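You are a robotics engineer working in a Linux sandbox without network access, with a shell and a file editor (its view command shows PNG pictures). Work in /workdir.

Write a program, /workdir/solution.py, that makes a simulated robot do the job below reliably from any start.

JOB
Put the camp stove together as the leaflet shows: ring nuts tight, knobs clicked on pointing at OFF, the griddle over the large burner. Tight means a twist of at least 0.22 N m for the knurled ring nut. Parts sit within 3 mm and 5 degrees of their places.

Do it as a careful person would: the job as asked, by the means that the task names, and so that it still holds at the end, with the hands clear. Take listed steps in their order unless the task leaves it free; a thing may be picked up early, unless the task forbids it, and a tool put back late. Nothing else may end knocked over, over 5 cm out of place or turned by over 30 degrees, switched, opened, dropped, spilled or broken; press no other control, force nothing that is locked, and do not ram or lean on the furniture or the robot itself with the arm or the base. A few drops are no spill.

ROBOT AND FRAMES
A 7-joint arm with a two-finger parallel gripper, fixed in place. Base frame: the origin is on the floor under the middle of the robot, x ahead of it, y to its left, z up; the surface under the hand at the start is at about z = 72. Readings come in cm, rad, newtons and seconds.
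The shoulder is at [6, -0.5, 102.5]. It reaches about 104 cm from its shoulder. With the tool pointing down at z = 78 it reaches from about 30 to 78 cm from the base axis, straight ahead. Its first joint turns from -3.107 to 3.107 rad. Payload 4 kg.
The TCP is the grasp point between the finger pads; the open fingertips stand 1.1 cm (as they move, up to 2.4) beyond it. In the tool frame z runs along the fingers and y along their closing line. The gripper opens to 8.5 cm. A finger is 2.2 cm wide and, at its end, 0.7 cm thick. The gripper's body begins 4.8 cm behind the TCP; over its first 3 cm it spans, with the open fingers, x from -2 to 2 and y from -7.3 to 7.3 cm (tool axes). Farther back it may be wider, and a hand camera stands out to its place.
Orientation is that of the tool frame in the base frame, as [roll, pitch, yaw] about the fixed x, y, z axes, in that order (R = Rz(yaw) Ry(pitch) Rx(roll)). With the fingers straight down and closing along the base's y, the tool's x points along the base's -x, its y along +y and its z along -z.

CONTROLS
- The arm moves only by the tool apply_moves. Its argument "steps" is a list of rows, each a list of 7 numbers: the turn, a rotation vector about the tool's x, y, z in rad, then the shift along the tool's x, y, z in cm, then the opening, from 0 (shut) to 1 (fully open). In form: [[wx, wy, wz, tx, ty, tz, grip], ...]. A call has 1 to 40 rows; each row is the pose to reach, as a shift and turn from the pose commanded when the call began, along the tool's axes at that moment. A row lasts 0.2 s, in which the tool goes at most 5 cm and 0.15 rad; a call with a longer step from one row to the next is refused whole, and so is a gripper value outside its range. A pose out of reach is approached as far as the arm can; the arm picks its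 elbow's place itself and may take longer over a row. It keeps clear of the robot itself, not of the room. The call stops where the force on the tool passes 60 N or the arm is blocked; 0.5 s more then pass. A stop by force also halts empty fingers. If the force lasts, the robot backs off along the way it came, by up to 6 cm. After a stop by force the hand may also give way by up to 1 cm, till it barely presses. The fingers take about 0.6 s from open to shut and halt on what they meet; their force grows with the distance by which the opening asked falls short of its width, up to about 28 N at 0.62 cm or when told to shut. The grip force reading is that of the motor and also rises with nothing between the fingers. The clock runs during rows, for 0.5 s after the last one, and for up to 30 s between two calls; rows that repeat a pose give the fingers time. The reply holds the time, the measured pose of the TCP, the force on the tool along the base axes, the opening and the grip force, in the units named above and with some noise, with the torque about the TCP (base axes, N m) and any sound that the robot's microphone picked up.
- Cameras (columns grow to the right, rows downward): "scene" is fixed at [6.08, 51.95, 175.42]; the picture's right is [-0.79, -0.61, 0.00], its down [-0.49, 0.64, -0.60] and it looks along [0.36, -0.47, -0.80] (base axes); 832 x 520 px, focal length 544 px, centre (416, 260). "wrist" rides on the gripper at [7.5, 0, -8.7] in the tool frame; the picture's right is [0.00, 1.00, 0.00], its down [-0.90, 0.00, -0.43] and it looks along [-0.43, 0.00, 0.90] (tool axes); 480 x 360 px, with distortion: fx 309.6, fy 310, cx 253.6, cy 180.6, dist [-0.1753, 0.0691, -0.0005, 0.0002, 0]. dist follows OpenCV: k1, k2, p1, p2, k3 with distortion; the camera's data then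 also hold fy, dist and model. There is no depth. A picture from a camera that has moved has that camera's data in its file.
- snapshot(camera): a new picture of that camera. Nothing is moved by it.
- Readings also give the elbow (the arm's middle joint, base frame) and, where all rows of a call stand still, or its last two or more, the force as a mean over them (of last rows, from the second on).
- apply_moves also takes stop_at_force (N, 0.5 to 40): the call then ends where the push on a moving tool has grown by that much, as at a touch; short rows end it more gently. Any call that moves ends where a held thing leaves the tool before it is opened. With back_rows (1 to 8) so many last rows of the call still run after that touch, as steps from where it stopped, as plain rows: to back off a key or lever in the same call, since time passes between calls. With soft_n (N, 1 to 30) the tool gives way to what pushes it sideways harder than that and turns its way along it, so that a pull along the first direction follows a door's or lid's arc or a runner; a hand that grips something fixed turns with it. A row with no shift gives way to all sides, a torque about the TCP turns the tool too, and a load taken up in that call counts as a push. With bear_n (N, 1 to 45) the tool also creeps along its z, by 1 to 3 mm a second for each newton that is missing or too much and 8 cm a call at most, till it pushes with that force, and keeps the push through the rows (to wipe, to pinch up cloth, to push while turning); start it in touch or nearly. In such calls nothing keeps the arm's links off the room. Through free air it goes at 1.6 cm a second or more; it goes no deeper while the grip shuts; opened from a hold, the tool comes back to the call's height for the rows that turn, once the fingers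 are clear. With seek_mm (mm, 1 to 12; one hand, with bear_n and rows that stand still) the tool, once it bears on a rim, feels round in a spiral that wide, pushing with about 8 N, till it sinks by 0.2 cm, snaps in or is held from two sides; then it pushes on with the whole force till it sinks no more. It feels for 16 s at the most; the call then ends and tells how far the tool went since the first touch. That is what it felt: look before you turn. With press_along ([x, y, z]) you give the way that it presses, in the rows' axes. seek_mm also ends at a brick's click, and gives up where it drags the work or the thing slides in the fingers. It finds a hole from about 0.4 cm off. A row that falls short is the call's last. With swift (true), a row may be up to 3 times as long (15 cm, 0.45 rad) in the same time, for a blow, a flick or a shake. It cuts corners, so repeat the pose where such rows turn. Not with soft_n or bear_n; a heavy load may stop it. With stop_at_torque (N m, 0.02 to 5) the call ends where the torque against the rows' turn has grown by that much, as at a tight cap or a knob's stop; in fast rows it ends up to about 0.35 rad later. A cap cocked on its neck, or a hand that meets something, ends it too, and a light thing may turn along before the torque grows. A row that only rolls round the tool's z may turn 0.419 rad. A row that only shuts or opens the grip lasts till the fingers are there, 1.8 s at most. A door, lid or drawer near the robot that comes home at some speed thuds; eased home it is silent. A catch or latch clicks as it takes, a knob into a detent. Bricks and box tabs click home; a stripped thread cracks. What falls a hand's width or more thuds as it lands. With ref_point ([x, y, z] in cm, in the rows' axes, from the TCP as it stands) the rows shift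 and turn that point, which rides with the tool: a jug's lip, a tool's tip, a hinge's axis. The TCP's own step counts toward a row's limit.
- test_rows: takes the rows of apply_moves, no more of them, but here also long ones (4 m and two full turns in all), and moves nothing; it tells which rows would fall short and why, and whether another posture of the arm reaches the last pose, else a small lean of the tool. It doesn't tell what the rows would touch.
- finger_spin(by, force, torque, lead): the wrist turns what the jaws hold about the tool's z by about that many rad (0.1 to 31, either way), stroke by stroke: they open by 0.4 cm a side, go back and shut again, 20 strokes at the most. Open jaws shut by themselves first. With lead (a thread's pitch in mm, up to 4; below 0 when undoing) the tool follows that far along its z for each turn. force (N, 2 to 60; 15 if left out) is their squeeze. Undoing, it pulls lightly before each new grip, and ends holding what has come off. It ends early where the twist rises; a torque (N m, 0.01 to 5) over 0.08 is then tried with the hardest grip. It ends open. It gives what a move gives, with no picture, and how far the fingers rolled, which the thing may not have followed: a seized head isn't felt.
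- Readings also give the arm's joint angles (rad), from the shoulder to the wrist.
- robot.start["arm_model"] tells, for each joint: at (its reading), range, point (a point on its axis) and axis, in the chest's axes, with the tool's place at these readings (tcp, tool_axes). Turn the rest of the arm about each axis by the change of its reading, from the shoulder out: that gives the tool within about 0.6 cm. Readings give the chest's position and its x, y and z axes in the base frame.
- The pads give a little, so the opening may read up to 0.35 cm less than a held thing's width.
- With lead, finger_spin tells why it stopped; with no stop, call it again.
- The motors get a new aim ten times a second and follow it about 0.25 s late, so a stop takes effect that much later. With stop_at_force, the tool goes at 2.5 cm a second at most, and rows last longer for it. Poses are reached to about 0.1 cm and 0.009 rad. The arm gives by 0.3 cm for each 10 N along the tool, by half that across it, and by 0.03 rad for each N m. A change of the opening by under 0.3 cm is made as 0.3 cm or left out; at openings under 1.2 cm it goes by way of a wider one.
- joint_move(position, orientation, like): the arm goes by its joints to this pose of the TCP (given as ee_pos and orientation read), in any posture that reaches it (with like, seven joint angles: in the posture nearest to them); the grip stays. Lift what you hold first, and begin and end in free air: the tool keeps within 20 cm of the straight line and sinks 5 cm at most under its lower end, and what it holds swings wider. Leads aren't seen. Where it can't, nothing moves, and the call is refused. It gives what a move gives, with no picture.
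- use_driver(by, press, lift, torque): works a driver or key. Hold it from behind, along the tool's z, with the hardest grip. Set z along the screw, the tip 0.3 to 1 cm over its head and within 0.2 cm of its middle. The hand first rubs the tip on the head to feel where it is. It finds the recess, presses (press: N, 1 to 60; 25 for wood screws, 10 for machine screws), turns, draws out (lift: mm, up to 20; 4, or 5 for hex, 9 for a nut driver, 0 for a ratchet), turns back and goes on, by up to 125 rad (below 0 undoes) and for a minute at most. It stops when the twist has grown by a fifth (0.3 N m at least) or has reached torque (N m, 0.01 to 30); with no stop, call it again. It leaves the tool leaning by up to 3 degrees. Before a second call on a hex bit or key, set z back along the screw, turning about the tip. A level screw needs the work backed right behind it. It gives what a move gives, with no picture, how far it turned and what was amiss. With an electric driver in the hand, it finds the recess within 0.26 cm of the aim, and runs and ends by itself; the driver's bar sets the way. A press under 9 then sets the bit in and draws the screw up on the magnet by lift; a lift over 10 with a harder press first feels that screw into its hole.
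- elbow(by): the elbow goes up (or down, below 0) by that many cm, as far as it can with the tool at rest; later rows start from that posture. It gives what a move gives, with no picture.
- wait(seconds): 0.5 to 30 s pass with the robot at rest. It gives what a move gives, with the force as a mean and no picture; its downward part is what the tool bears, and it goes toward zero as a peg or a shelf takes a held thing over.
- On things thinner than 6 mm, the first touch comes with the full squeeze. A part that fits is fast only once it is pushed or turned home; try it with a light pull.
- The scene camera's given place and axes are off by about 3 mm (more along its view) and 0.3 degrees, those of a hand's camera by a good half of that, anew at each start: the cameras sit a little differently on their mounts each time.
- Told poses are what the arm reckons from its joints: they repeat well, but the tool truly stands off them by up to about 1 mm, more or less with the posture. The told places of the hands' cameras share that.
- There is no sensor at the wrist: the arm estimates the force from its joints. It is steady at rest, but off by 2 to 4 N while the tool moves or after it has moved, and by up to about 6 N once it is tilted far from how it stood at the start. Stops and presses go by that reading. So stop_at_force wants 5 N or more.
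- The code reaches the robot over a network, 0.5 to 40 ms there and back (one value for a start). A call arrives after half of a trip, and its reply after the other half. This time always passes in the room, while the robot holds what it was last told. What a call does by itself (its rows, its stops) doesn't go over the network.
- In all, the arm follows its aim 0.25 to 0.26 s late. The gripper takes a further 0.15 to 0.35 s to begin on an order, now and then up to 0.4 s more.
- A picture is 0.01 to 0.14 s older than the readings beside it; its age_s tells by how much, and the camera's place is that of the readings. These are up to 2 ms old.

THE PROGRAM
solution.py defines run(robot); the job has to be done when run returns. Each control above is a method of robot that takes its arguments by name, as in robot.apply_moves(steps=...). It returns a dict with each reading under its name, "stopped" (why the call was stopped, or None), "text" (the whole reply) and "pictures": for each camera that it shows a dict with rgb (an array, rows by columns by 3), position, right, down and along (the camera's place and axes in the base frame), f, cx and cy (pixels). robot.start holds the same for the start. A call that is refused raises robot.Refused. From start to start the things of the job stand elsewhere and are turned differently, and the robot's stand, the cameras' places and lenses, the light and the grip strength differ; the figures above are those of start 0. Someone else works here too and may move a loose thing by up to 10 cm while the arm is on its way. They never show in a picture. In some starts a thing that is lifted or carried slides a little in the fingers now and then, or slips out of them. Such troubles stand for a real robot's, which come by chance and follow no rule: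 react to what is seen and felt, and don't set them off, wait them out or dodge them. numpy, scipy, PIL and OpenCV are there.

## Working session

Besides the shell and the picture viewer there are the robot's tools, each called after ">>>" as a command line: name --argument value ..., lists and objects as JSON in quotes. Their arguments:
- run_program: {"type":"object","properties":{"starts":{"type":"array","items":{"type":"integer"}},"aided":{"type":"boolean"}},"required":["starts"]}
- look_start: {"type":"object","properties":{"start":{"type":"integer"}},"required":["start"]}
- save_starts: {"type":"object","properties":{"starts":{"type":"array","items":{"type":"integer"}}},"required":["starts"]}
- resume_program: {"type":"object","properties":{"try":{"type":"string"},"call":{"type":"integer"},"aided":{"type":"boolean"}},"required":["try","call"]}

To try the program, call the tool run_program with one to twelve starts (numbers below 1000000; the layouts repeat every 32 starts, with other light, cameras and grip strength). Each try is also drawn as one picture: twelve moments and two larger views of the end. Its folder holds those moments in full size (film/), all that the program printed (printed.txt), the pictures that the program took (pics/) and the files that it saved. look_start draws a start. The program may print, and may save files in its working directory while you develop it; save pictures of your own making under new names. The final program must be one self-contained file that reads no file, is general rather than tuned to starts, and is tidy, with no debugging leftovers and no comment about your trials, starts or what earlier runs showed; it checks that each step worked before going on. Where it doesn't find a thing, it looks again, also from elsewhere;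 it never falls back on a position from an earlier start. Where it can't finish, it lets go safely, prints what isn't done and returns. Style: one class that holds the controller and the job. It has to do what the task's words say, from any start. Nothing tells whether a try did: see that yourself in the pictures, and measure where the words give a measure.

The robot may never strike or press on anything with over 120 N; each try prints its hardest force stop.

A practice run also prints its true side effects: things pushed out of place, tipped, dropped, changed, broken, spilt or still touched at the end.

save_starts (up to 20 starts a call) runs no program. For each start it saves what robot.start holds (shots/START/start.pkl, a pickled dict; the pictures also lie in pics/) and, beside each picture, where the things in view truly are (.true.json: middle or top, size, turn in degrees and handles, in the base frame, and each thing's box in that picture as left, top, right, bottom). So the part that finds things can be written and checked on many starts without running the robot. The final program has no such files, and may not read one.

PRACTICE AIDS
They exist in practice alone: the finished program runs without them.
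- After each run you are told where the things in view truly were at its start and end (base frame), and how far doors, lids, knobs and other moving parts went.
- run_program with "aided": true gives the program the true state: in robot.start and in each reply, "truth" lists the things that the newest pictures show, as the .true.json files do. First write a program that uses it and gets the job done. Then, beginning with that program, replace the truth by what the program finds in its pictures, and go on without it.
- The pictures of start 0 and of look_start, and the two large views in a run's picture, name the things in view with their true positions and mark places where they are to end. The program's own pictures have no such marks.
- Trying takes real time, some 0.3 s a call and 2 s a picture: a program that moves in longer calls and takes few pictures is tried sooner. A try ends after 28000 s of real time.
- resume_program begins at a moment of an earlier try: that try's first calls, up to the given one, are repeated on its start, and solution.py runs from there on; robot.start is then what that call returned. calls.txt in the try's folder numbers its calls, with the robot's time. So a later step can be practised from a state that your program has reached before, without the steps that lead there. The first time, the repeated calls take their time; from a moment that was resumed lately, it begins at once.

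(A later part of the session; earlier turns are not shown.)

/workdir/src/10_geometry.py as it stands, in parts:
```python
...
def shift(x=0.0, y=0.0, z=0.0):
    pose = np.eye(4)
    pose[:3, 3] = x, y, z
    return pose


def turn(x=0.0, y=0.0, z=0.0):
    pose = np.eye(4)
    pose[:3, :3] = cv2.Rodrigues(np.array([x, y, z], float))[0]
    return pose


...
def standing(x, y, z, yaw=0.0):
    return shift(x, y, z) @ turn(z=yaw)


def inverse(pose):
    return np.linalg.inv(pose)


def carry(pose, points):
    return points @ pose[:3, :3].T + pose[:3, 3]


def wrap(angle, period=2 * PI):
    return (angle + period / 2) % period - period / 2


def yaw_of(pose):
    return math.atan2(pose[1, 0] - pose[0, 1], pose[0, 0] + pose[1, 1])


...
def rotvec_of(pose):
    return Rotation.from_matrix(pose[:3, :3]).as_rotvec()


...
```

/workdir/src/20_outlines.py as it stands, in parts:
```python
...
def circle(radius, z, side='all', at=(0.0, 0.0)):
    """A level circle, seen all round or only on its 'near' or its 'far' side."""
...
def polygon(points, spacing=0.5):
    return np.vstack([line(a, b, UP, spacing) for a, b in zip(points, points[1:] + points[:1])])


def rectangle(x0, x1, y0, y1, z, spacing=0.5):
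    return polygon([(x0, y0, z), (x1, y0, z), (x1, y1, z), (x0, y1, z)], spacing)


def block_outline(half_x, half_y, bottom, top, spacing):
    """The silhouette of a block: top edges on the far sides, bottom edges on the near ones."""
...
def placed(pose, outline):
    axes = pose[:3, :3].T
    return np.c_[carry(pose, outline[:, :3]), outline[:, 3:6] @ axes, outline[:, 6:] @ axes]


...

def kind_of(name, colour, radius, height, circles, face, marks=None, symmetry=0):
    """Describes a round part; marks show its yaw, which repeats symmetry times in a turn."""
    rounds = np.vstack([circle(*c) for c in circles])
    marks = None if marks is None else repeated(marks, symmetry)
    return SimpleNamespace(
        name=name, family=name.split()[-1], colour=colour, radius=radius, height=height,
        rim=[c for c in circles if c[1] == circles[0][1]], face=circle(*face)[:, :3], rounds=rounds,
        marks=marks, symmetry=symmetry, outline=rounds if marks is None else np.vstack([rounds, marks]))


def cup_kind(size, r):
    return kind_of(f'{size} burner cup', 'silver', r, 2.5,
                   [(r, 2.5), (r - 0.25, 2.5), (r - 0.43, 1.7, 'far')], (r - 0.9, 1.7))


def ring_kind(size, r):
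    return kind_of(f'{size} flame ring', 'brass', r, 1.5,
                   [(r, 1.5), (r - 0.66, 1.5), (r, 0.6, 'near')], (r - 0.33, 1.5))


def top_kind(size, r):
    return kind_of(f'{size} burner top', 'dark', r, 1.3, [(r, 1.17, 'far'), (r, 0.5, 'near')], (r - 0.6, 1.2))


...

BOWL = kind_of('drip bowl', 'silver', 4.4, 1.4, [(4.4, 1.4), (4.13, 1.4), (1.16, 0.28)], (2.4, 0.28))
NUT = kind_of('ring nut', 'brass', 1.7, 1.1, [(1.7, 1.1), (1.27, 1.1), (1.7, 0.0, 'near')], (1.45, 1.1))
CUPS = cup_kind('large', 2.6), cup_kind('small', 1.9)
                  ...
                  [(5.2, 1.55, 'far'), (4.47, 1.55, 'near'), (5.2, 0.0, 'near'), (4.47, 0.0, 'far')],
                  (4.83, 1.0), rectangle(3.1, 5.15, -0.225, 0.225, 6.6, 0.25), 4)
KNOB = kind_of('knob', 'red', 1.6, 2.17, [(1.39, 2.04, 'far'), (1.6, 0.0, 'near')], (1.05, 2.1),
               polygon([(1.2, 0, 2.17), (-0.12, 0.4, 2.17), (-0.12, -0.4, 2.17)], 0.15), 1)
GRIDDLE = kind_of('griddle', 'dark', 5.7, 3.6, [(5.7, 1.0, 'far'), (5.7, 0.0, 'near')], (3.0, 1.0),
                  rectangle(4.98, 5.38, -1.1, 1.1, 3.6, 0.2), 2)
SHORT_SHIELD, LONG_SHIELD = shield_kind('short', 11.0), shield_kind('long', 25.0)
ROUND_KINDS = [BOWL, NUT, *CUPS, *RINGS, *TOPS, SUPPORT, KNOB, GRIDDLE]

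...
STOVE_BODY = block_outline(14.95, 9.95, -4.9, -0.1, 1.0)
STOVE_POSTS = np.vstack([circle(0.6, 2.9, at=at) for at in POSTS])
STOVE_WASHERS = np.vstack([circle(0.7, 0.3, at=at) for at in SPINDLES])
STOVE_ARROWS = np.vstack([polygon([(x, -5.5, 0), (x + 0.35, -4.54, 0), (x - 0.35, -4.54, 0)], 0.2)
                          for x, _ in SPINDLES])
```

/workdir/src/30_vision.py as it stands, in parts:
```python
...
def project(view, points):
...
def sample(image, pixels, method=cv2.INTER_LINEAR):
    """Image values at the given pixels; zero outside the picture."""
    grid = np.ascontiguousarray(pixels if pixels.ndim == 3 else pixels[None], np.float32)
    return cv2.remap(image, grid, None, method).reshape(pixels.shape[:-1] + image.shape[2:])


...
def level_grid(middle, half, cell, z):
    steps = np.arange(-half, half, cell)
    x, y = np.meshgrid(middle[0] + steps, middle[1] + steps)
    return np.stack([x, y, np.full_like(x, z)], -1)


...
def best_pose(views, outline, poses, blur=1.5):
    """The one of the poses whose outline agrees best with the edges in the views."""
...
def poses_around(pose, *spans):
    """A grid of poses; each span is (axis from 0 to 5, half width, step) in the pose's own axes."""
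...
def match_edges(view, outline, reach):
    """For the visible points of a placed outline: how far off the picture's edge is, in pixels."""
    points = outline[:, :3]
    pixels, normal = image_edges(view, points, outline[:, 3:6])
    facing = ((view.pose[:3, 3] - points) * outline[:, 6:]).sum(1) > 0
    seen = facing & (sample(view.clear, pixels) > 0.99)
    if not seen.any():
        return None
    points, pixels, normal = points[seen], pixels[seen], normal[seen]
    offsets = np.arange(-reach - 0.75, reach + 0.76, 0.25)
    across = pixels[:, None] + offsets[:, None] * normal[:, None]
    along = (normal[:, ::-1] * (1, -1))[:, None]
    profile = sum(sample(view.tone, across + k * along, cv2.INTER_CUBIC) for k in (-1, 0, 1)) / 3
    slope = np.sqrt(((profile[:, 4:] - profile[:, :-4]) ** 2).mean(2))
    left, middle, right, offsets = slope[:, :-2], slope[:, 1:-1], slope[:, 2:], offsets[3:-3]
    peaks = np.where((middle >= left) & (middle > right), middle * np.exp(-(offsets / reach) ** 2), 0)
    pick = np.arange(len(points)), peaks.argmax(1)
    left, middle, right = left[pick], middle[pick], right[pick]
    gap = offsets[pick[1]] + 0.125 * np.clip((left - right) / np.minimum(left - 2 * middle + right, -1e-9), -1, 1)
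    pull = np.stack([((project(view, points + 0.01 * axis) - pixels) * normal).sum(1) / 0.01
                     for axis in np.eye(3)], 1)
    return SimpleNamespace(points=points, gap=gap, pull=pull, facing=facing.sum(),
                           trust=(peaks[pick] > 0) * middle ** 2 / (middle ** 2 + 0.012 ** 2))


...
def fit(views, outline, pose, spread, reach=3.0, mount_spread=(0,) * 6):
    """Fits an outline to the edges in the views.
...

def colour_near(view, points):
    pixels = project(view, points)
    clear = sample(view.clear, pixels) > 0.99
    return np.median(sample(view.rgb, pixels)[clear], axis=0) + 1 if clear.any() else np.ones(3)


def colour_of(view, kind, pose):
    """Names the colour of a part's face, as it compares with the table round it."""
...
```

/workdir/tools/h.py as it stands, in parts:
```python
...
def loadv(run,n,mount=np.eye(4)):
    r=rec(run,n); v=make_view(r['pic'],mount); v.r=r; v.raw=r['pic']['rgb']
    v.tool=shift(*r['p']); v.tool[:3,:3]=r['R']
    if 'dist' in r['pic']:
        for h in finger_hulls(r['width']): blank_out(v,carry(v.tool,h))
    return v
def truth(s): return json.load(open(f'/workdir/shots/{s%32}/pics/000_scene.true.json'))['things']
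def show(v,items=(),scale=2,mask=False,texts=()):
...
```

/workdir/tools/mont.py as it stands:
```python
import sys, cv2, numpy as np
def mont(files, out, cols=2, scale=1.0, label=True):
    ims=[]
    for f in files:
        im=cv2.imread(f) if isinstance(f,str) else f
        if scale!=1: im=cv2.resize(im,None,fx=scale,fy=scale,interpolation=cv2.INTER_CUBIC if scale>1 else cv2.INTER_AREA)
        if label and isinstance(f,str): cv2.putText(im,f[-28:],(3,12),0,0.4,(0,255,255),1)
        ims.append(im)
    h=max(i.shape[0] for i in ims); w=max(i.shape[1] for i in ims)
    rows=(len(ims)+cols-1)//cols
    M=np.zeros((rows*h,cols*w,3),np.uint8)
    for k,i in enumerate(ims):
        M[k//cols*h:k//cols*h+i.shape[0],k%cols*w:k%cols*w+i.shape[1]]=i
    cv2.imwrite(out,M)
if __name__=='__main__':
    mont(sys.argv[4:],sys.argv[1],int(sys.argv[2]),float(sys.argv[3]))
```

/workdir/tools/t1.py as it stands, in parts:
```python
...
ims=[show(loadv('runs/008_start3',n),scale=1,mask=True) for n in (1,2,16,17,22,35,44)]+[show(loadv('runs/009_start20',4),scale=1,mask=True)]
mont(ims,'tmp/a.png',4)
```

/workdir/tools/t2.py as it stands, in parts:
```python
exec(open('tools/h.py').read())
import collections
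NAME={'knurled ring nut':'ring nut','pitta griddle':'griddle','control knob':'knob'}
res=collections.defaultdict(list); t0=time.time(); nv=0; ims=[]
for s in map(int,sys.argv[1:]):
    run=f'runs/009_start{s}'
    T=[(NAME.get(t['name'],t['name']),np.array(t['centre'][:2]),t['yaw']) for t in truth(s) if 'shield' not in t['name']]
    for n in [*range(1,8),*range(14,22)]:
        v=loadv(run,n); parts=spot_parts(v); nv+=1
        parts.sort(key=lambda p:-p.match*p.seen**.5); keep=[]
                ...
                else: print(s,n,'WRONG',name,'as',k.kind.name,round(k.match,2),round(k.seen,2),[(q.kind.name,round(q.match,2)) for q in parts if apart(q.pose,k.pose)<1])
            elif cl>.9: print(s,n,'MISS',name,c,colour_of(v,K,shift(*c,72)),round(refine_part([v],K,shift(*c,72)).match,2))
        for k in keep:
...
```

```bash
cd /workdir && python3 - <<'E'
import re
s=open('src/30_vision.py').read()
a=s.index('def colour_near'); 
s=s[:a]+'''def colours_at(view, points):
    pixels = project(view, points)
    return sample(view.rgb, pixels)[sample(view.clear, pixels) > 0.99] + 1


def looks_like(view, kind, pose):
    """Whether a part at the pose has its kind's colour, and plain table round it."""
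    face = colours_at(view, carry(pose, kind.face))
    around = colours_at(view, carry(pose, circle(kind.radius + 1.6, 0.0)[:, :3]))
    if min(len(face), len(around)) < 6:
        return False
    pale = around[around.sum(1) >= np.median(around.sum(1))]
    table = np.median(pale, axis=0)
    if np.mean(np.abs(np.log(pale / table)).max(1) < 0.12) < 0.6 or not table[0] > 1.02 * table[2]:
        return False
    red, green, blue = np.median(face, axis=0) / table
    if green < 0.65 * red:
        return kind.colour == 'red'
    if blue < 0.75 * red:
        return kind.colour == 'brass'
    return blue > red and {'dark': green < 0.8, 'silver': green > 0.66}.get(kind.colour, False)


def colour_peaks(view, kind, middle, half, cell):
    """Places on the table where a patch of the kind's size and colour stands out."""
    inner, height = kind.patch
    grid = level_grid(middle, half, cell, TABLE_Z + height)
    pixels = project(view, grid)
    clear = (sample(view.clear, pixels) > 0.99).astype(np.float32)
    channel = np.log(sample(view.rgb, pixels) + 8) @ np.float32(CONTRASTS[kind.colour]) * clear
    size = math.ceil((kind.radius + 1.5) / cell)
    radius = np.hypot(*np.mgrid[-size:size + 1, -size:size + 1]) * cell
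    face = (radius >= inner) & (radius <= kind.radius)
    around = ~face & (np.abs(radius - kind.radius) > 0.4) & (radius < kind.radius + 1.5)
    cover, means = 1.0, []
    for zone in (face, around):
        zone = np.float32(zone / zone.sum())
        share = cv2.filter2D(clear, -1, zone)
        means.append(cv2.filter2D(channel, -1, zone) / (share + 1e-6))
        cover = np.minimum(cover, share)
    score = (means[0] - means[1]) * (cover > 0.45)
    peaks = (score == ndimage.maximum_filter(score, size)) & (score > 0.05)
    return grid[peaks][np.argsort(-score[peaks])[:14], :2]


def refine_part(views, kind, pose, slack=0.9):
    """Fits a part that stands upright near the pose, and finds its yaw if it has one."""
    pose = best_pose(views, kind.rounds, poses_around(pose, (0, slack, 0.15), (1, slack, 0.15)), 1.0)
    found = fit(views, kind.rounds, pose, (1, 1, 0, 0, 0, 0), 2.0)
    if kind.symmetry and found.match > 0.4:
        pose = best_pose(views, kind.marks, poses_around(found.pose, (5, PI / kind.symmetry, 0.03)), 1.0)
        found.pose = fit(views, kind.outline, pose, (1, 1, 0, 0, 0, 0.3), 2.0).pose
    return found


def spot_parts(view, kinds):
    """The round parts that may be standing on the table in a view; a place may get several kinds."""
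    eye, gaze = view.pose[:3, 3], view.pose[:3, 2]
    distance = (eye[2] - TABLE_Z) / max(-gaze[2], 0.5)
    parts = []
    for kind in kinds:
        for x, y in colour_peaks(view, kind, eye + gaze * distance, min(distance, 60.0), 0.3):
            if looks_like(view, kind, shift(x, y, TABLE_Z)):
                found = refine_part([view], kind, shift(x, y, TABLE_Z))
                if found.match > 0.45 and found.seen > 0.7 and looks_like(view, kind, found.pose):
                    parts.append(SimpleNamespace(kind=kind, pose=found.pose, match=found.match, seen=found.seen))
    return parts


'''
s=s.replace('''    profile = sum(sample(view.tone, across + k * along, cv2.INTER_CUBIC) for k in (-1, 0, 1)) / 3
    slope = np.sqrt(((profile[:, 4:] - profile[:, :-4]) ** 2).mean(2))
''','''    strips = [sample(view.tone, across + k * along, cv2.INTER_CUBIC) for k in (-1, 0, 1)]
    profile = sum(strips) / 3
    slope = np.sqrt(((profile[:, 4:] - profile[:, :-4]) ** 2).mean(2))
    askew = ((strips[2] - strips[0])[:, 3:-3] ** 2).mean(2)
''').replace("middle ** 2 / (middle ** 2 + 0.012 ** 2))","middle ** 2 / (middle ** 2 + askew[pick] + 0.012 ** 2))")
open('src/30_vision.py','w').write(s)
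s=open('src/20_outlines.py').read()
s=s.replace('''def kind_of(name, colour, radius, height, circles, face, marks=None, symmetry=0):
    """Describes a round part; marks show its yaw, which repeats symmetry times in a turn."""
''','''def kind_of(name, colour, radius, height, circles, patch, marks=None, symmetry=0):
    """Describes a round part.

    patch is the inner radius and the height of its coloured face; marks show its yaw, and repeat
    symmetry times in a turn.
    """
''').replace("rim=[c for c in circles if c[1] == circles[0][1]], face=circle(*face)[:, :3], rounds=rounds,","patch=patch, face=circle((radius + patch[0]) / 2, patch[1])[:, :3], rounds=rounds,")
s=s.replace("(r - 0.9, 1.7))","(0.0, 2.3))").replace("(r - 0.33, 1.5))","(r - 0.7, 1.3))").replace("(r - 0.6, 1.2))","(0.0, 0.9))").replace("(2.4, 0.28))","(1.2, 1.0))").replace("(1.45, 1.1))","(1.05, 0.9))").replace("(4.83, 1.0)","(4.4, 0.8)").replace("(1.05, 2.1)","(0.4, 1.1)").replace("(3.0, 1.0)","(0.0, 0.5)")
s=s.replace("ROUND_KINDS =","CONTRASTS = {'brass': (1, 0, -1), 'red': (1, -1, 0), 'silver': (-1, 0, 1), 'dark': (-0.5, -0.5, 0)}\nROUND_KINDS =")
open('src/20_outlines.py','w').write(s)
s=open('tools/t2.py').read()
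s=s.replace("spot_parts(v)","spot_parts(v,ROUND_KINDS)").replace("colour_of(v,K,shift(*c,72))","looks_like(v,K,refine_part([v],K,shift(*c,72)).pose),looks_like(v,K,shift(*c,72))")
open('tools/t2.py','w').write(s)
E
python3 tools/t2.py 0 1 4 5 9 10 13 16 19 20 28 30 > tmp/o.txt; grep -c EXTRA tmp/o.txt; grep -v EXTRA tmp/o.txt | cut -c1-170 | tail -70; grep EXTRA tmp/o.txt | sort -k1,1n | awk '$(NF-1)>0.55' | head -20
```

```text
11
0 5 MISS large burner top [31.  14.3] True True 0.82
1 2 MISS small burner cup [68.3 30.1] False False 0.61
1 2 MISS small burner top [61.4 23.6] True True 0.84
1 6 WRONG large flame ring as small flame ring 0.49 0.88 [('small flame ring', 0.49)]
1 18 MISS small burner top [61.4 23.6] True True 0.33
1 20 MISS griddle [15.  42.7] True True 0.27
4 2 MISS pan support [56.9 67.3] False False 0.27
4 3 MISS pan support [56.9 67.3] False False 0.42
4 18 MISS pan support [56.9 67.3] True True 0.38
4 18 MISS small burner cup [67.7 43. ] True True 0.54
10 15 WRONG large flame ring as small flame ring 0.48 0.72 [('small flame ring', 0.48)]
10 16 WRONG large burner cup as small burner cup 0.49 0.74 [('small burner cup', 0.49)]
13 20 MISS pan support [53.8 25.3] True True 0.42
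16 3 MISS small burner cup [58.9 50.3] True True 0.34
19 3 MISS drip bowl [88.  13.7] True False 0.43
19 4 MISS drip bowl [88.  13.7] True True 0.47
19 4 WRONG large flame ring as small flame ring 0.47 0.76 [('small flame ring', 0.47)]
19 16 WRONG large flame ring as small flame ring 0.46 0.82 [('small flame ring', 0.46)]
20 5 MISS large burner cup [ 42.8 -57.6] False True 0.63
20 14 MISS small burner cup [ 44.8 -34.9] True True 0.33
30 3 MISS drip bowl [67.3 56.4] True True 0.53
30 19 MISS griddle [20.3 50.2] True True 0.7
('C', 'drip bowl') 37 err [0.2 0.4] match [0.46 0.64 0.76]
('C', 'extra knob') 36 err [0. 0.] match [0.48 0.66 0.84]
('C', 'extra ring nut') 37 err [0. 0.] match [0.65 0.69 0.75]
('C', 'griddle') 19 err [0.19 0.68] match [0.45 0.49 0.68]
('C', 'large burner cup') 21 err [0.2  0.38] match [0.5  0.66 0.84]
('C', 'large burner top') 14 err [0.14 0.33] match [0.54 0.61 0.74]
('C', 'large flame ring') 32 err [0.16 0.39] match [0.67 0.73 0.82]
('C', 'pan support') 32 err [0.18 0.4 ] match [0.48 0.54 0.67]
('C', 'ring nut') 34 err [0.2  0.53] match [0.64 0.71 0.79]
('C', 'small burner cup') 22 err [0.21 0.51] match [0.51 0.65 0.84]
('C', 'small burner top') 32 err [0.24 1.04] match [0.46 0.55 0.7 ]
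('C', 'small flame ring') 32 err [0.18 0.5 ] match [0.68 0.74 0.8 ]
('S', 'drip bowl') 61 err [0.25 0.64] match [0.47 0.56 0.66]
('S', 'extra knob') 64 err [0. 0.] match [0.64 0.74 0.84]
('S', 'extra ring nut') 34 err [0. 0.] match [0.65 0.69 0.8 ]
('S', 'griddle') 20 err [0.23 0.32] match [0.71 0.75 0.84]
('S', 'large burner cup') 23 err [0.29 0.53] match [0.53 0.56 0.64]
('S', 'large burner top') 25 err [0.22 0.56] match [0.71 0.74 0.88]
('S', 'large flame ring') 22 err [0.25 0.41] match [0.78 0.82 0.88]
('S', 'pan support') 58 err [0.24 0.63] match [0.55 0.69 0.77]
('S', 'ring nut') 23 err [0.18 0.49] match [0.67 0.76 0.82]
('S', 'small burner cup') 30 err [0.27 0.71] match [0.47 0.51 0.67]
('S', 'small burner top') 34 err [0.24 0.86] match [0.53 0.79 0.88]
('S', 'small flame ring') 38 err [0.22 0.63] match [0.62 0.71 0.81]
0.587856920560201
```

```bash
cd /workdir && cat > tools/t3.py <<'E'
exec(open('tools/h.py').read())
NAME={'knurled ring nut':'ring nut','pitta griddle':'griddle','control knob':'knob'}
def crop(v,p,items,half=55,scale=3,txt=''):
    u=project(v,p).astype(int); im=cv2.copyMakeBorder(show(v,items,scale),900,900,900,900,0)
    im=im[900+(u[1]-half)*scale:900+(u[1]+half)*scale,900+(u[0]-half)*scale:900+(u[0]+half)*scale].copy()
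    cv2.putText(im,txt,(3,14),0,.5,(0,255,255),1); return im
ims=[]
for s,n,name,c in [(0,5,'large burner top',(31,14.3)),(1,2,'small burner cup',(68.3,30.1)),(1,2,'small burner top',(61.4,23.6)),(1,18,'small burner top',(61.4,23.6)),(1,20,'griddle',(15,42.7)),(4,3,'pan support',(56.9,67.3)),(4,18,'pan support',(56.9,67.3)),(4,18,'small burner cup',(67.7,43)),(13,20,'pan support',(53.8,25.3)),(16,3,'small burner cup',(58.9,50.3)),(19,4,'drip bowl',(88,13.7)),(20,5,'large burner cup',(42.8,-57.6)),(20,14,'small burner cup',(44.8,-34.9)),(30,3,'drip bowl',(67.3,56.4)),(30,19,'griddle',(20.3,50.2))]:
    v=loadv(f'runs/009_start{s}',n); K=[k for k in ROUND_KINDS if k.name==name][0]
    f=refine_part([v],K,shift(*c,72))
    ims.append(crop(v,np.array([*c,73]),[placed(f.pose,K.outline)],txt=f'{s} {n} {f.match:.2f}'))
mont(ims,'tmp/a.png',5)
E
python3 tools/t3.py
```

```text
(no output)
```

View /workdir/tmp/a.png

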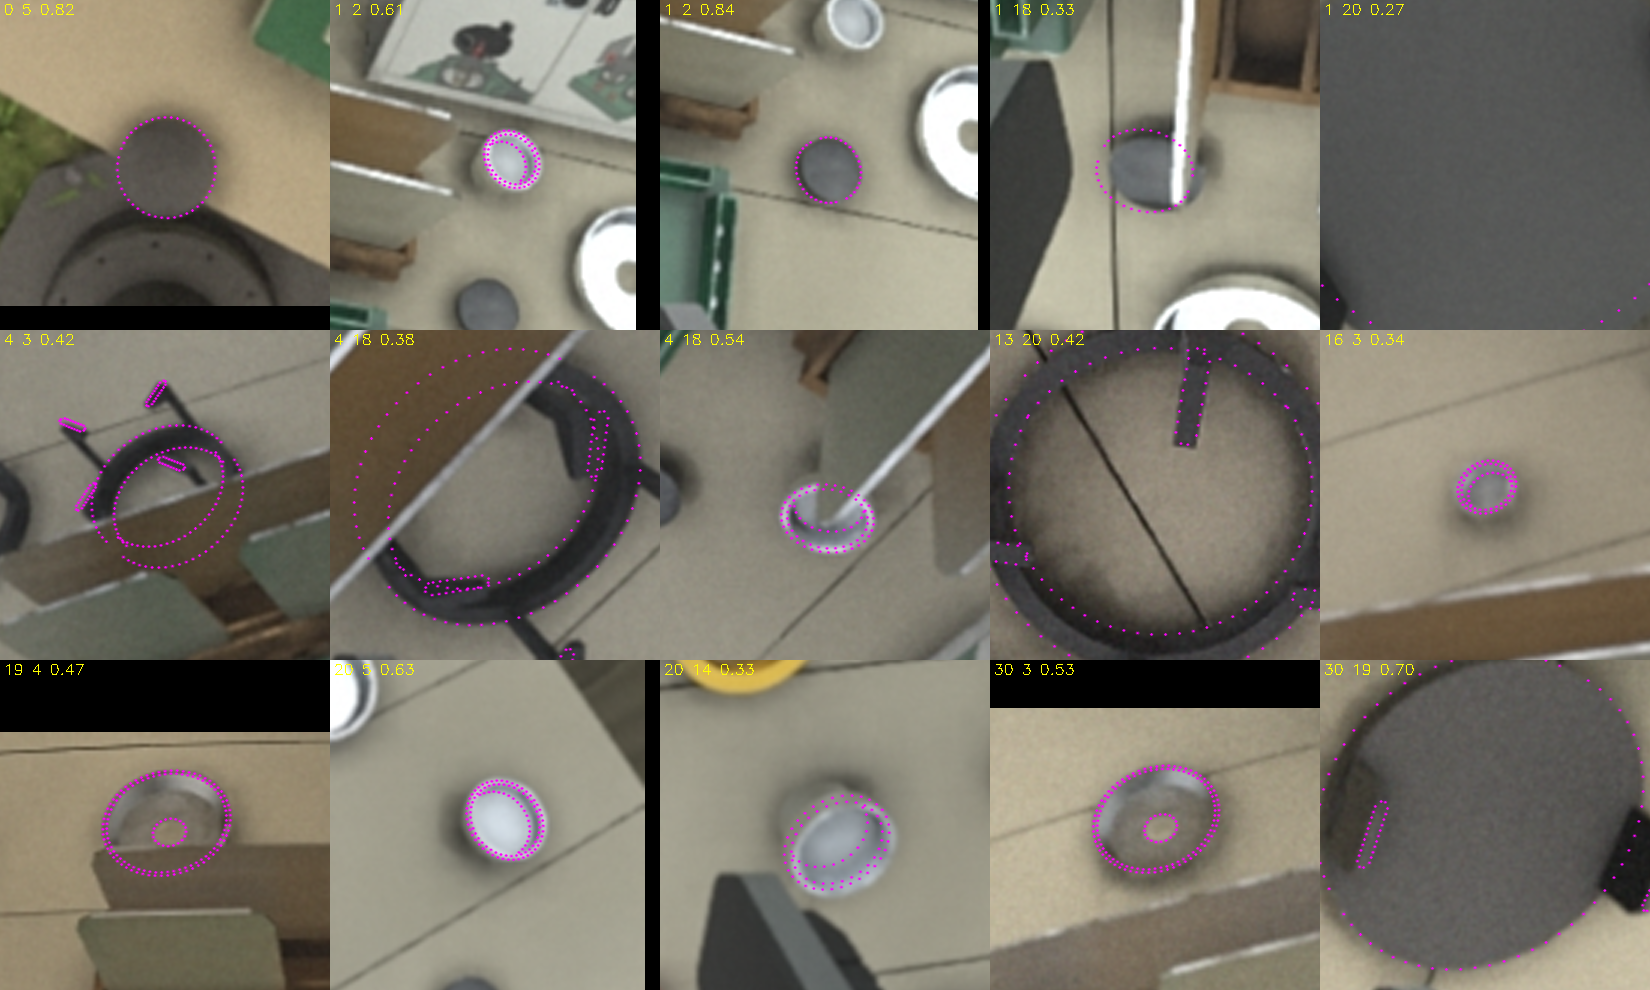

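```bash
cd /workdir && cat > tools/t4.py <<'E'
exec(open('tools/h.py').read())
def mosaic(views,z,cell=.5):
    grid=level_grid((36,0),100,cell,z); tot=0; wt=0
    for v in views:
        px=project(v,grid); w=(sample(v.clear,px)>.99)*((v.pose[2,3]-z)/np.linalg.norm(grid-v.pose[:3,3],axis=2))**8
        tot=tot+np.log(sample(v.rgb,px)+8)*w[...,None]; wt=wt+w
    return tot/(wt[...,None]+1e-9),wt>0
ims=[]
for s in (30,20,28,19):
    vs=[loadv(f'runs/009_start{s}',n) for n in range(1,8)]
    m,k=mosaic(vs,75)
    f=lambda a: np.ascontiguousarray(a[::-1].swapaxes(0,1)[::-1].swapaxes(0,1).swapaxes(0,1))
    ims.append(f(np.clip(np.exp(m)-8,0,255).astype(np.uint8)[...,::-1]))
    for w in ((-2,1,1),(1.,-1,-1),(2,-1,-1)):
        c=m@np.array(w); c=c-np.median(c[k])
        ims.append(f(cv2.cvtColor(np.clip(128+c*150*k,0,255).astype(np.uint8),cv2.COLOR_GRAY2BGR)))
mont(ims,'tmp/a.png',4)
E
python3 tools/t4.py
```

```text
(no output)
```

View /workdir/tmp/a.png

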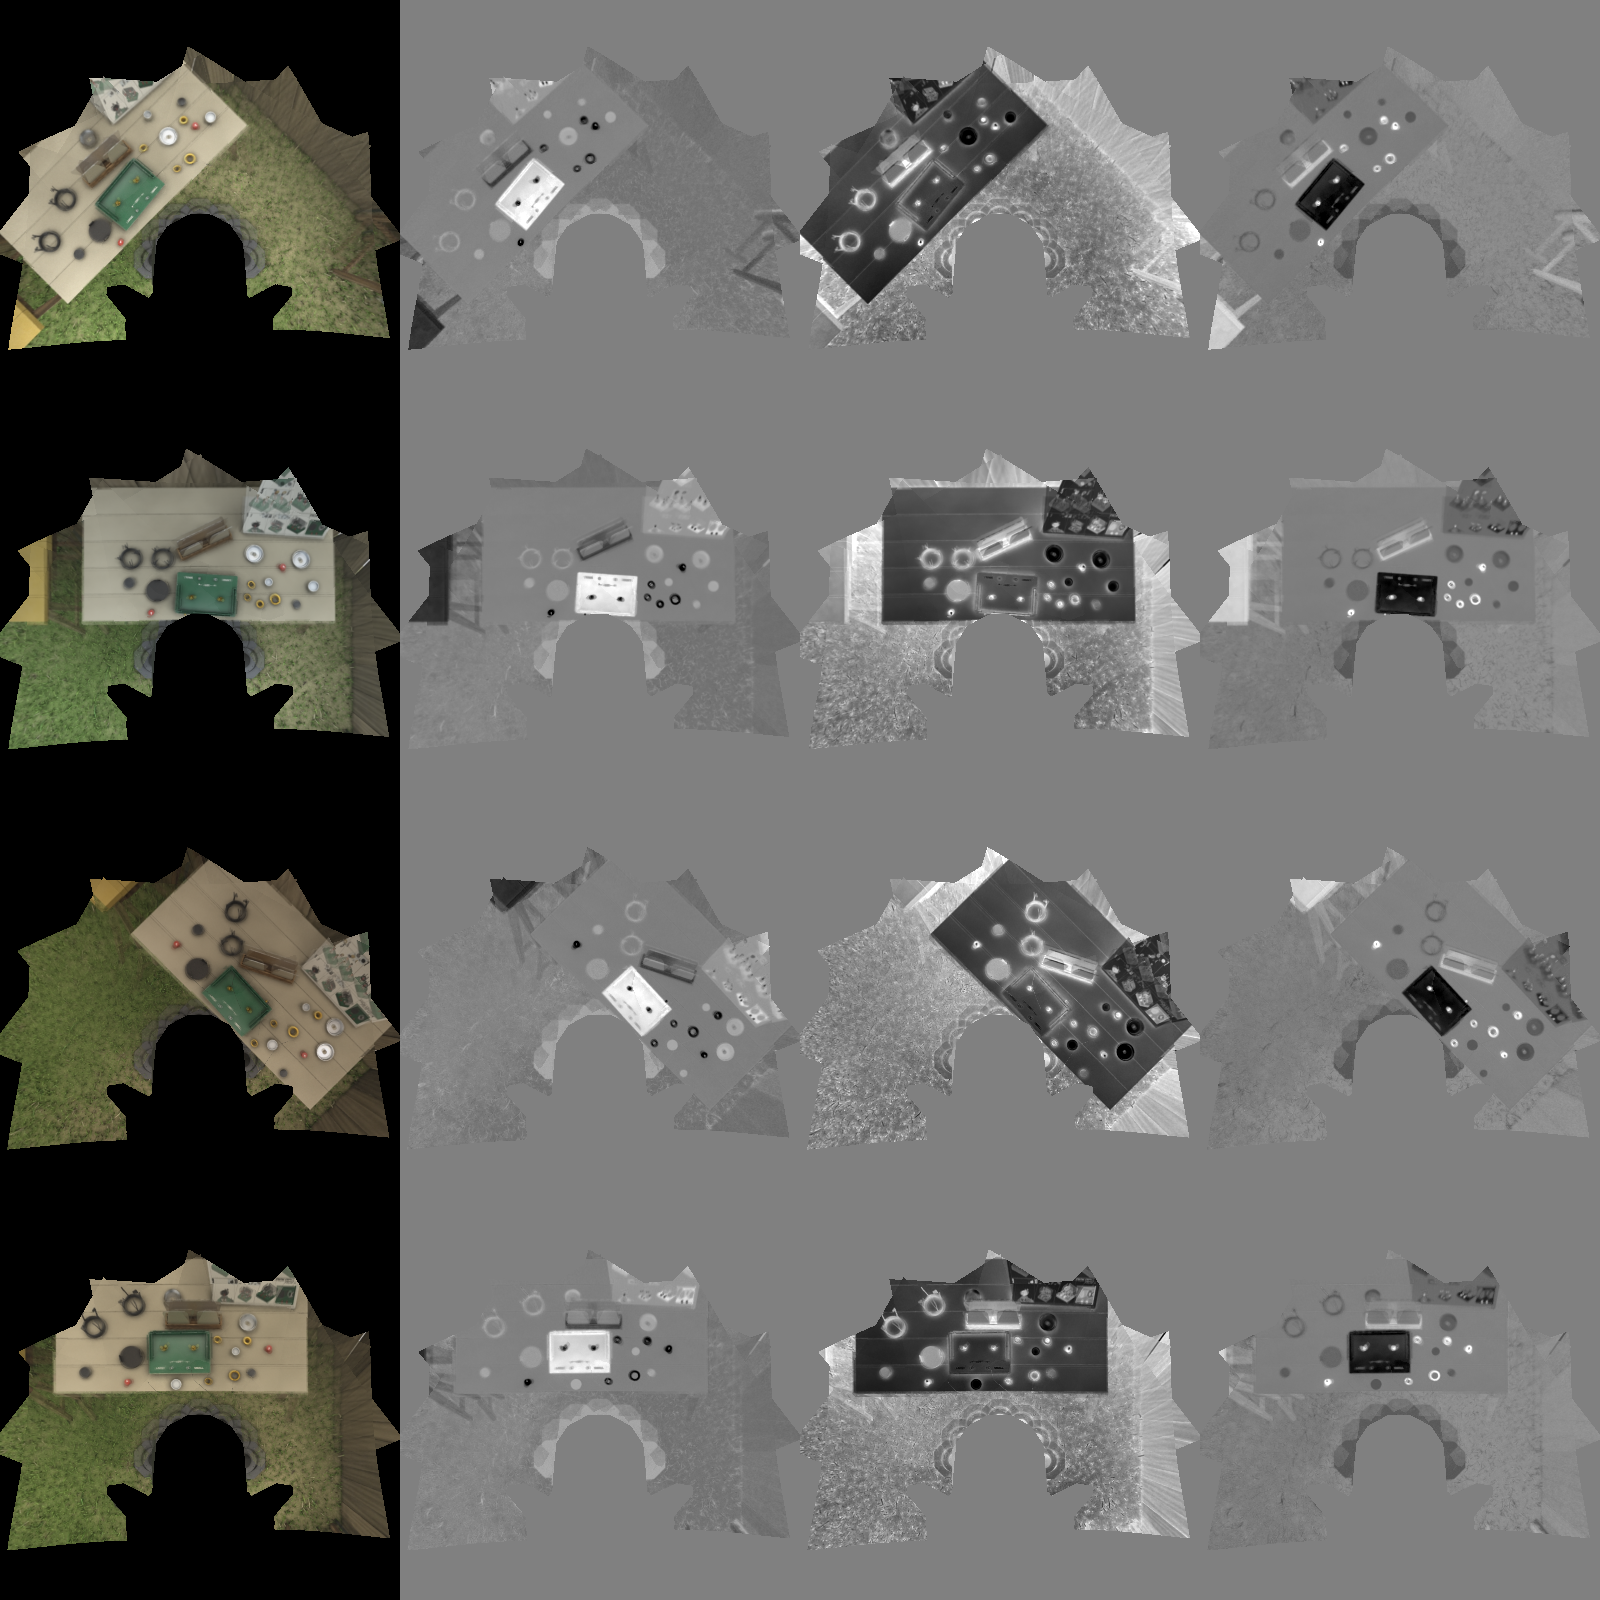

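```bash
cd /workdir && cat >> src/20_outlines.py <<'E'
RACK_BLOCK = block_outline(14.1, 3.6, 0.0, 2.2, 1.0)
RACK_SLOTS = ((SHORT_SHIELD, shift(-7.35, -2.0, 1.0)), (SHORT_SHIELD, shift(7.35, -2.0, 1.0)),
              (LONG_SHIELD, shift(0.0, 2.2, 1.0)))

LEAFLET_BOARD = turn(x=math.radians(62))
LEAFLET = placed(LEAFLET_BOARD, rectangle(-20.5, 20.5, 0.0, 30.0, 0.0, 1.0))


E
cat > src/35_fixtures.py <<'E'
def make_mosaic(views, z=TABLE_Z + 3, cell=0.5):
    """The logarithm of the colours round the robot as seen from above, the steepest view counting most."""
    grid = level_grid((36.0, 0.0), 100.0, cell, z)
    total, weights = 0.0, 0.0
    for view in views:
        pixels, rays = project(view, grid), view.pose[:3, 3] - grid
        weight = (sample(view.clear, pixels) > 0.99) * (rays[..., 2] / np.linalg.norm(rays, axis=2)) ** 8
        total, weights = total + np.log(sample(view.rgb, pixels) + 8) * weight[..., None], weights + weight
    colour = np.float32(total / (weights[..., None] + 1e-12))
    return SimpleNamespace(grid=grid, cell=cell, colour=colour, known=weights > 0,
                           green=colour @ np.float32([-2, 1, 1]))


def box_distance(points, pose, half):
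    """Signed distance of points from a box about a pose; with two half sizes, as seen from above."""
    beyond = np.abs(carry(inverse(pose), points)[..., :len(half)]) - half
    return np.linalg.norm(np.maximum(beyond, 0), axis=-1) + np.minimum(beyond.max(-1), 0)


def find_patch(mosaic, channel, valid, half):
    """The pose on the table, good to half a turn, of the rectangle that stands out most in a channel."""
    reach = np.hypot(*half) + 5
    offsets = level_grid((0, 0), math.ceil(reach), mosaic.cell, 0.0)
    valid = valid.astype(np.float32)
    best = -np.inf, None
    for yaw in np.arange(0, PI, PI / 24):
        distance = box_distance(offsets, turn(z=yaw), half)
        means, cover = [], 1.0
        for zone in (distance < 0, (distance > 0.5) & (distance < 4)):
            zone = np.float32(zone / zone.sum())
            share = cv2.filter2D(valid, -1, zone, borderType=cv2.BORDER_CONSTANT)
            means.append(cv2.filter2D(channel * valid, -1, zone, borderType=cv2.BORDER_CONSTANT) / (share + 0.05))
            cover = np.minimum(cover, share)
        score = (means[0] - means[1]) * (cover > 0.3)
        if score.max() > best[0]:
            best = score.max(), standing(*mosaic.grid.reshape(-1, 3)[score.argmax(), :2], TABLE_Z, yaw)
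    return best[1]


def find_table(mosaic, stove):
    """The table's convex outline, from the colour that surrounds the stove, and that colour's greenness."""
    distance = box_distance(mosaic.grid, stove, (15, 10))
    around = mosaic.known & (distance > 3) & (distance < 14)
    light = mosaic.colour.mean(2)
    around &= light > np.median(light[around])
    offset = mosaic.colour - np.median(mosaic.colour[around], axis=0)
    alike = mosaic.known & (np.ptp(offset, axis=2) < 0.08) & (np.abs(offset[..., 1]) < 0.35)
    labels, _ = ndimage.label(ndimage.binary_opening(alike, iterations=3))
    touching = np.bincount(labels[around], minlength=labels.max() + 1) > 40
    touching[0] = False
    hull = cv2.convexHull(np.float32(mosaic.grid[touching[labels], :2]))
    return hull, float(np.median(mosaic.green[around]))


def inside(hull, points):
    """How far points lie inside a convex outline."""
    corner = hull[:, 0].astype(float)
    side = np.roll(corner, -1, axis=0) - corner
    inward = side[:, ::-1] * (-1, 1) / np.linalg.norm(side, axis=1, keepdims=True)
    return (points[..., :2] @ inward.T - (corner * inward).sum(1)).min(-1)


def lock_on(views, outline, guesses, slack, slack_yaw):
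    """Fits a big standing thing that lies within the slack of one of the guessed poses."""
    results = []
    for pose in guesses:
        coarse = (0, slack[0], 0.7), (1, slack[1], 0.7), (5, slack_yaw, 0.04)
        pose = best_pose(views, outline[::3], poses_around(pose, *coarse), 2.5)
        pose = best_pose(views, outline, poses_around(pose, (0, 0.6, 0.2), (1, 0.6, 0.2), (5, 0.04, 0.013)), 1.0)
        results.append(fit(views, outline, pose, (1, 1, 0, 0, 0, 0.1)))
    return max(results, key=lambda found: found.match)


def both_ways(pose):
    return [pose, pose @ turn(z=PI)]


def facing_views(views, pose, count=3):
    """The views that have the pose nearest to their middle."""
    def off_centre(view):
        ray = pose[:3, 3] - view.pose[:3, 3]
        return -(ray @ view.pose[:3, 2]) / np.linalg.norm(ray)
    return sorted(views, key=off_centre)[:count]


E
cat > tools/t5.py <<'E'
exec(open('tools/h.py').read())
ims=[]
for s in map(int,sys.argv[1:]):
    run=f'runs/009_start{s}'; t0=time.time()
    vs=[loadv(run,n) for n in range(1,8)]; sc=loadv(run,8)
    m=make_mosaic(vs)
    g=find_patch(m,m.green,m.known,(15,10))@shift(z=5)
    SO=np.vstack([STOVE_BODY,STOVE_POSTS,STOVE_WASHERS,STOVE_ARROWS])
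    st=lock_on(facing_views(vs,g),SO,both_ways(g),(2,2),.12)
    alt=lock_on(facing_views(vs,g),SO,[st.pose@turn(z=PI)],(2,2),.12)
    T=truth(s); tc=carry(st.pose,np.array([0,.6,0]))
    hull,green=find_table(m,st.pose)
    depth=inside(hull,m.grid); free=m.known&(box_distance(m.grid,st.pose,(15,10))>1.5)
    g=find_patch(m,np.clip(green-m.green,-.05,.4),free&(depth>1),(14,4))
    RO=np.vstack([RACK_BLOCK]+[placed(p,k.outline) for k,p in RACK_SLOTS])
    rk=lock_on(facing_views(vs,g),RO,both_ways(g),(3,4),.2)
    ra=lock_on(facing_views(vs,g),RO,[rk.pose@turn(z=PI)],(1,1),.04)
    L=[t for t in T if 'long' in t['name']][0]
    g=find_patch(m,np.clip(m.green-green,0,.15),free&(depth>-12)&(np.hypot(m.grid[...,0]-6,m.grid[...,1])>30),(21,7))
    if g[:2,1]@(g[:2,3]-(6,0))<0: g=g@turn(z=PI)
    g=g@shift(y=-6)
    lf=lock_on(facing_views(vs,g)+[sc],LEAFLET,[g],(6,7),.25)
    lf2=fit(facing_views(vs,g)+[sc],LEAFLET,lf.pose,(1,1,1,.1,0,.1),5)
    print(s,'stove',tc[:2]-T[0]['centre'][:2],round(math.degrees(wrap(yaw_of(st.pose)-math.radians(T[0]['yaw']))),1),round(st.match,2),round(alt.match,2),
      '| rack',carry(rk.pose,np.array([0,2.2,0]))[:2]-L['centre'][:2],round(math.degrees(wrap(yaw_of(rk.pose)-math.radians(L['yaw']))),1),round(rk.match,2),round(ra.match,2),
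      '| leaf',(inverse(g)@lf.pose)[:2,3],round(lf.match,2),round(lf2.match,2),(inverse(lf.pose)@lf2.pose)[:3,3],np.degrees(rotvec_of(inverse(lf.pose)@lf2.pose))[0].round(1),round(time.time()-t0,1))
    H=polygon([(*h,72.) for h in hull[:,0]],1.)
    ims.append(show(sc,[placed(st.pose,SO),placed(rk.pose,RO),placed(lf.pose,LEAFLET),H],1))
mont(ims,'tmp/a.png',3,.8)
E
python3 tools/t5.py 0 1 4 5 9 10 13 16 19 20 28 30
```

```text
0 stove [0.11 0.01] 0.5 0.68 0.4 | rack [-8.22  0.11] -179.1 0.49 0.4 | leaf [-0.12  0.76] 0.79 0.91 [-0.1  -0.58  0.83] -2.5 3.5
1 stove [-0.12 -0.01] 0.4 0.64 0.35 | rack [-5.82 -5.77] -179.0 0.39 0.34 | leaf [-0.32  0.75] 0.78 0.85 [-0.01 -0.26  0.45] 0.2 3.4
4 stove [0.29 0.3 ] -0.0 0.68 0.44 | rack [ -8.38 -11.29] -176.2 0.33 0.32 | leaf [0.72 1.4 ] 0.66 0.83 [-0.26 -0.15  0.23] -3.9 3.4
5 stove [0.24 0.09] -0.1 0.73 0.4 | rack [-16.01  -4.96] 175.5 0.32 0.28 | leaf [0.47 0.91] 0.68 0.86 [-0.12 -0.41  0.5 ] -0.4 3.3
9 stove [-0.04 -0.08] 0.2 0.72 0.42 | rack [-9.48 -6.37] -0.0 0.36 0.32 | leaf [-0.24  0.83] 0.63 0.69 [ 0.04  0.14 -0.07] 1.4 3.2
10 stove [-0.04  0.12] 0.5 0.8 0.48 | rack [0.11 0.33] -0.3 0.59 0.43 | leaf [-0.17  0.91] 0.8 0.85 [-0.02 -0.44  0.69] -3.2 3.3
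13 stove [0.43 0.05] 0.1 0.46 0.38 | rack [-14.77  13.35] 96.1 0.22 0.21 | leaf [-0.03  0.42] 0.58 0.75 [-0.09  0.03  0.04] -2.5 3.5
16 stove [0.01 0.01] -0.2 0.66 0.42 | rack [0.54 0.75] 5.9 0.3 0.4 | leaf [-0.07  1.14] 0.63 0.79 [-0.1  -0.54  0.68] -1.3 3.5
19 stove [ 0.17 -0.03] -0.1 0.67 0.35 | rack [-13.54  -0.7 ] -180.0 0.33 0.29 | leaf [-0.8   1.07] 0.65 0.72 [ 0.18 -0.6   0.3 ] -2.6 3.4
20 stove [-0.07  0.1 ] 0.1 0.7 0.33 | rack [-0.07  0.26] 0.4 0.56 0.38 | leaf [-0.3   0.73] 0.65 0.7 [ 0.03 -0.13  0.21] -2.3 3.4
28 stove [0.09 0.22] -0.4 0.67 0.4 | rack [-0.01  0.24] -0.1 0.56 0.42 | leaf [-0.69  0.88] 0.55 0.73 [ 0.17 -0.87  1.04] -6.2 3.4
30 stove [0.29 0.11] 0.3 0.72 0.43 | rack [0.33 0.18] 0.3 0.58 0.4 | leaf [-0.32 -0.01] 0.6 0.83 [0.13 1.11 0.07] 3.5 3.3
```

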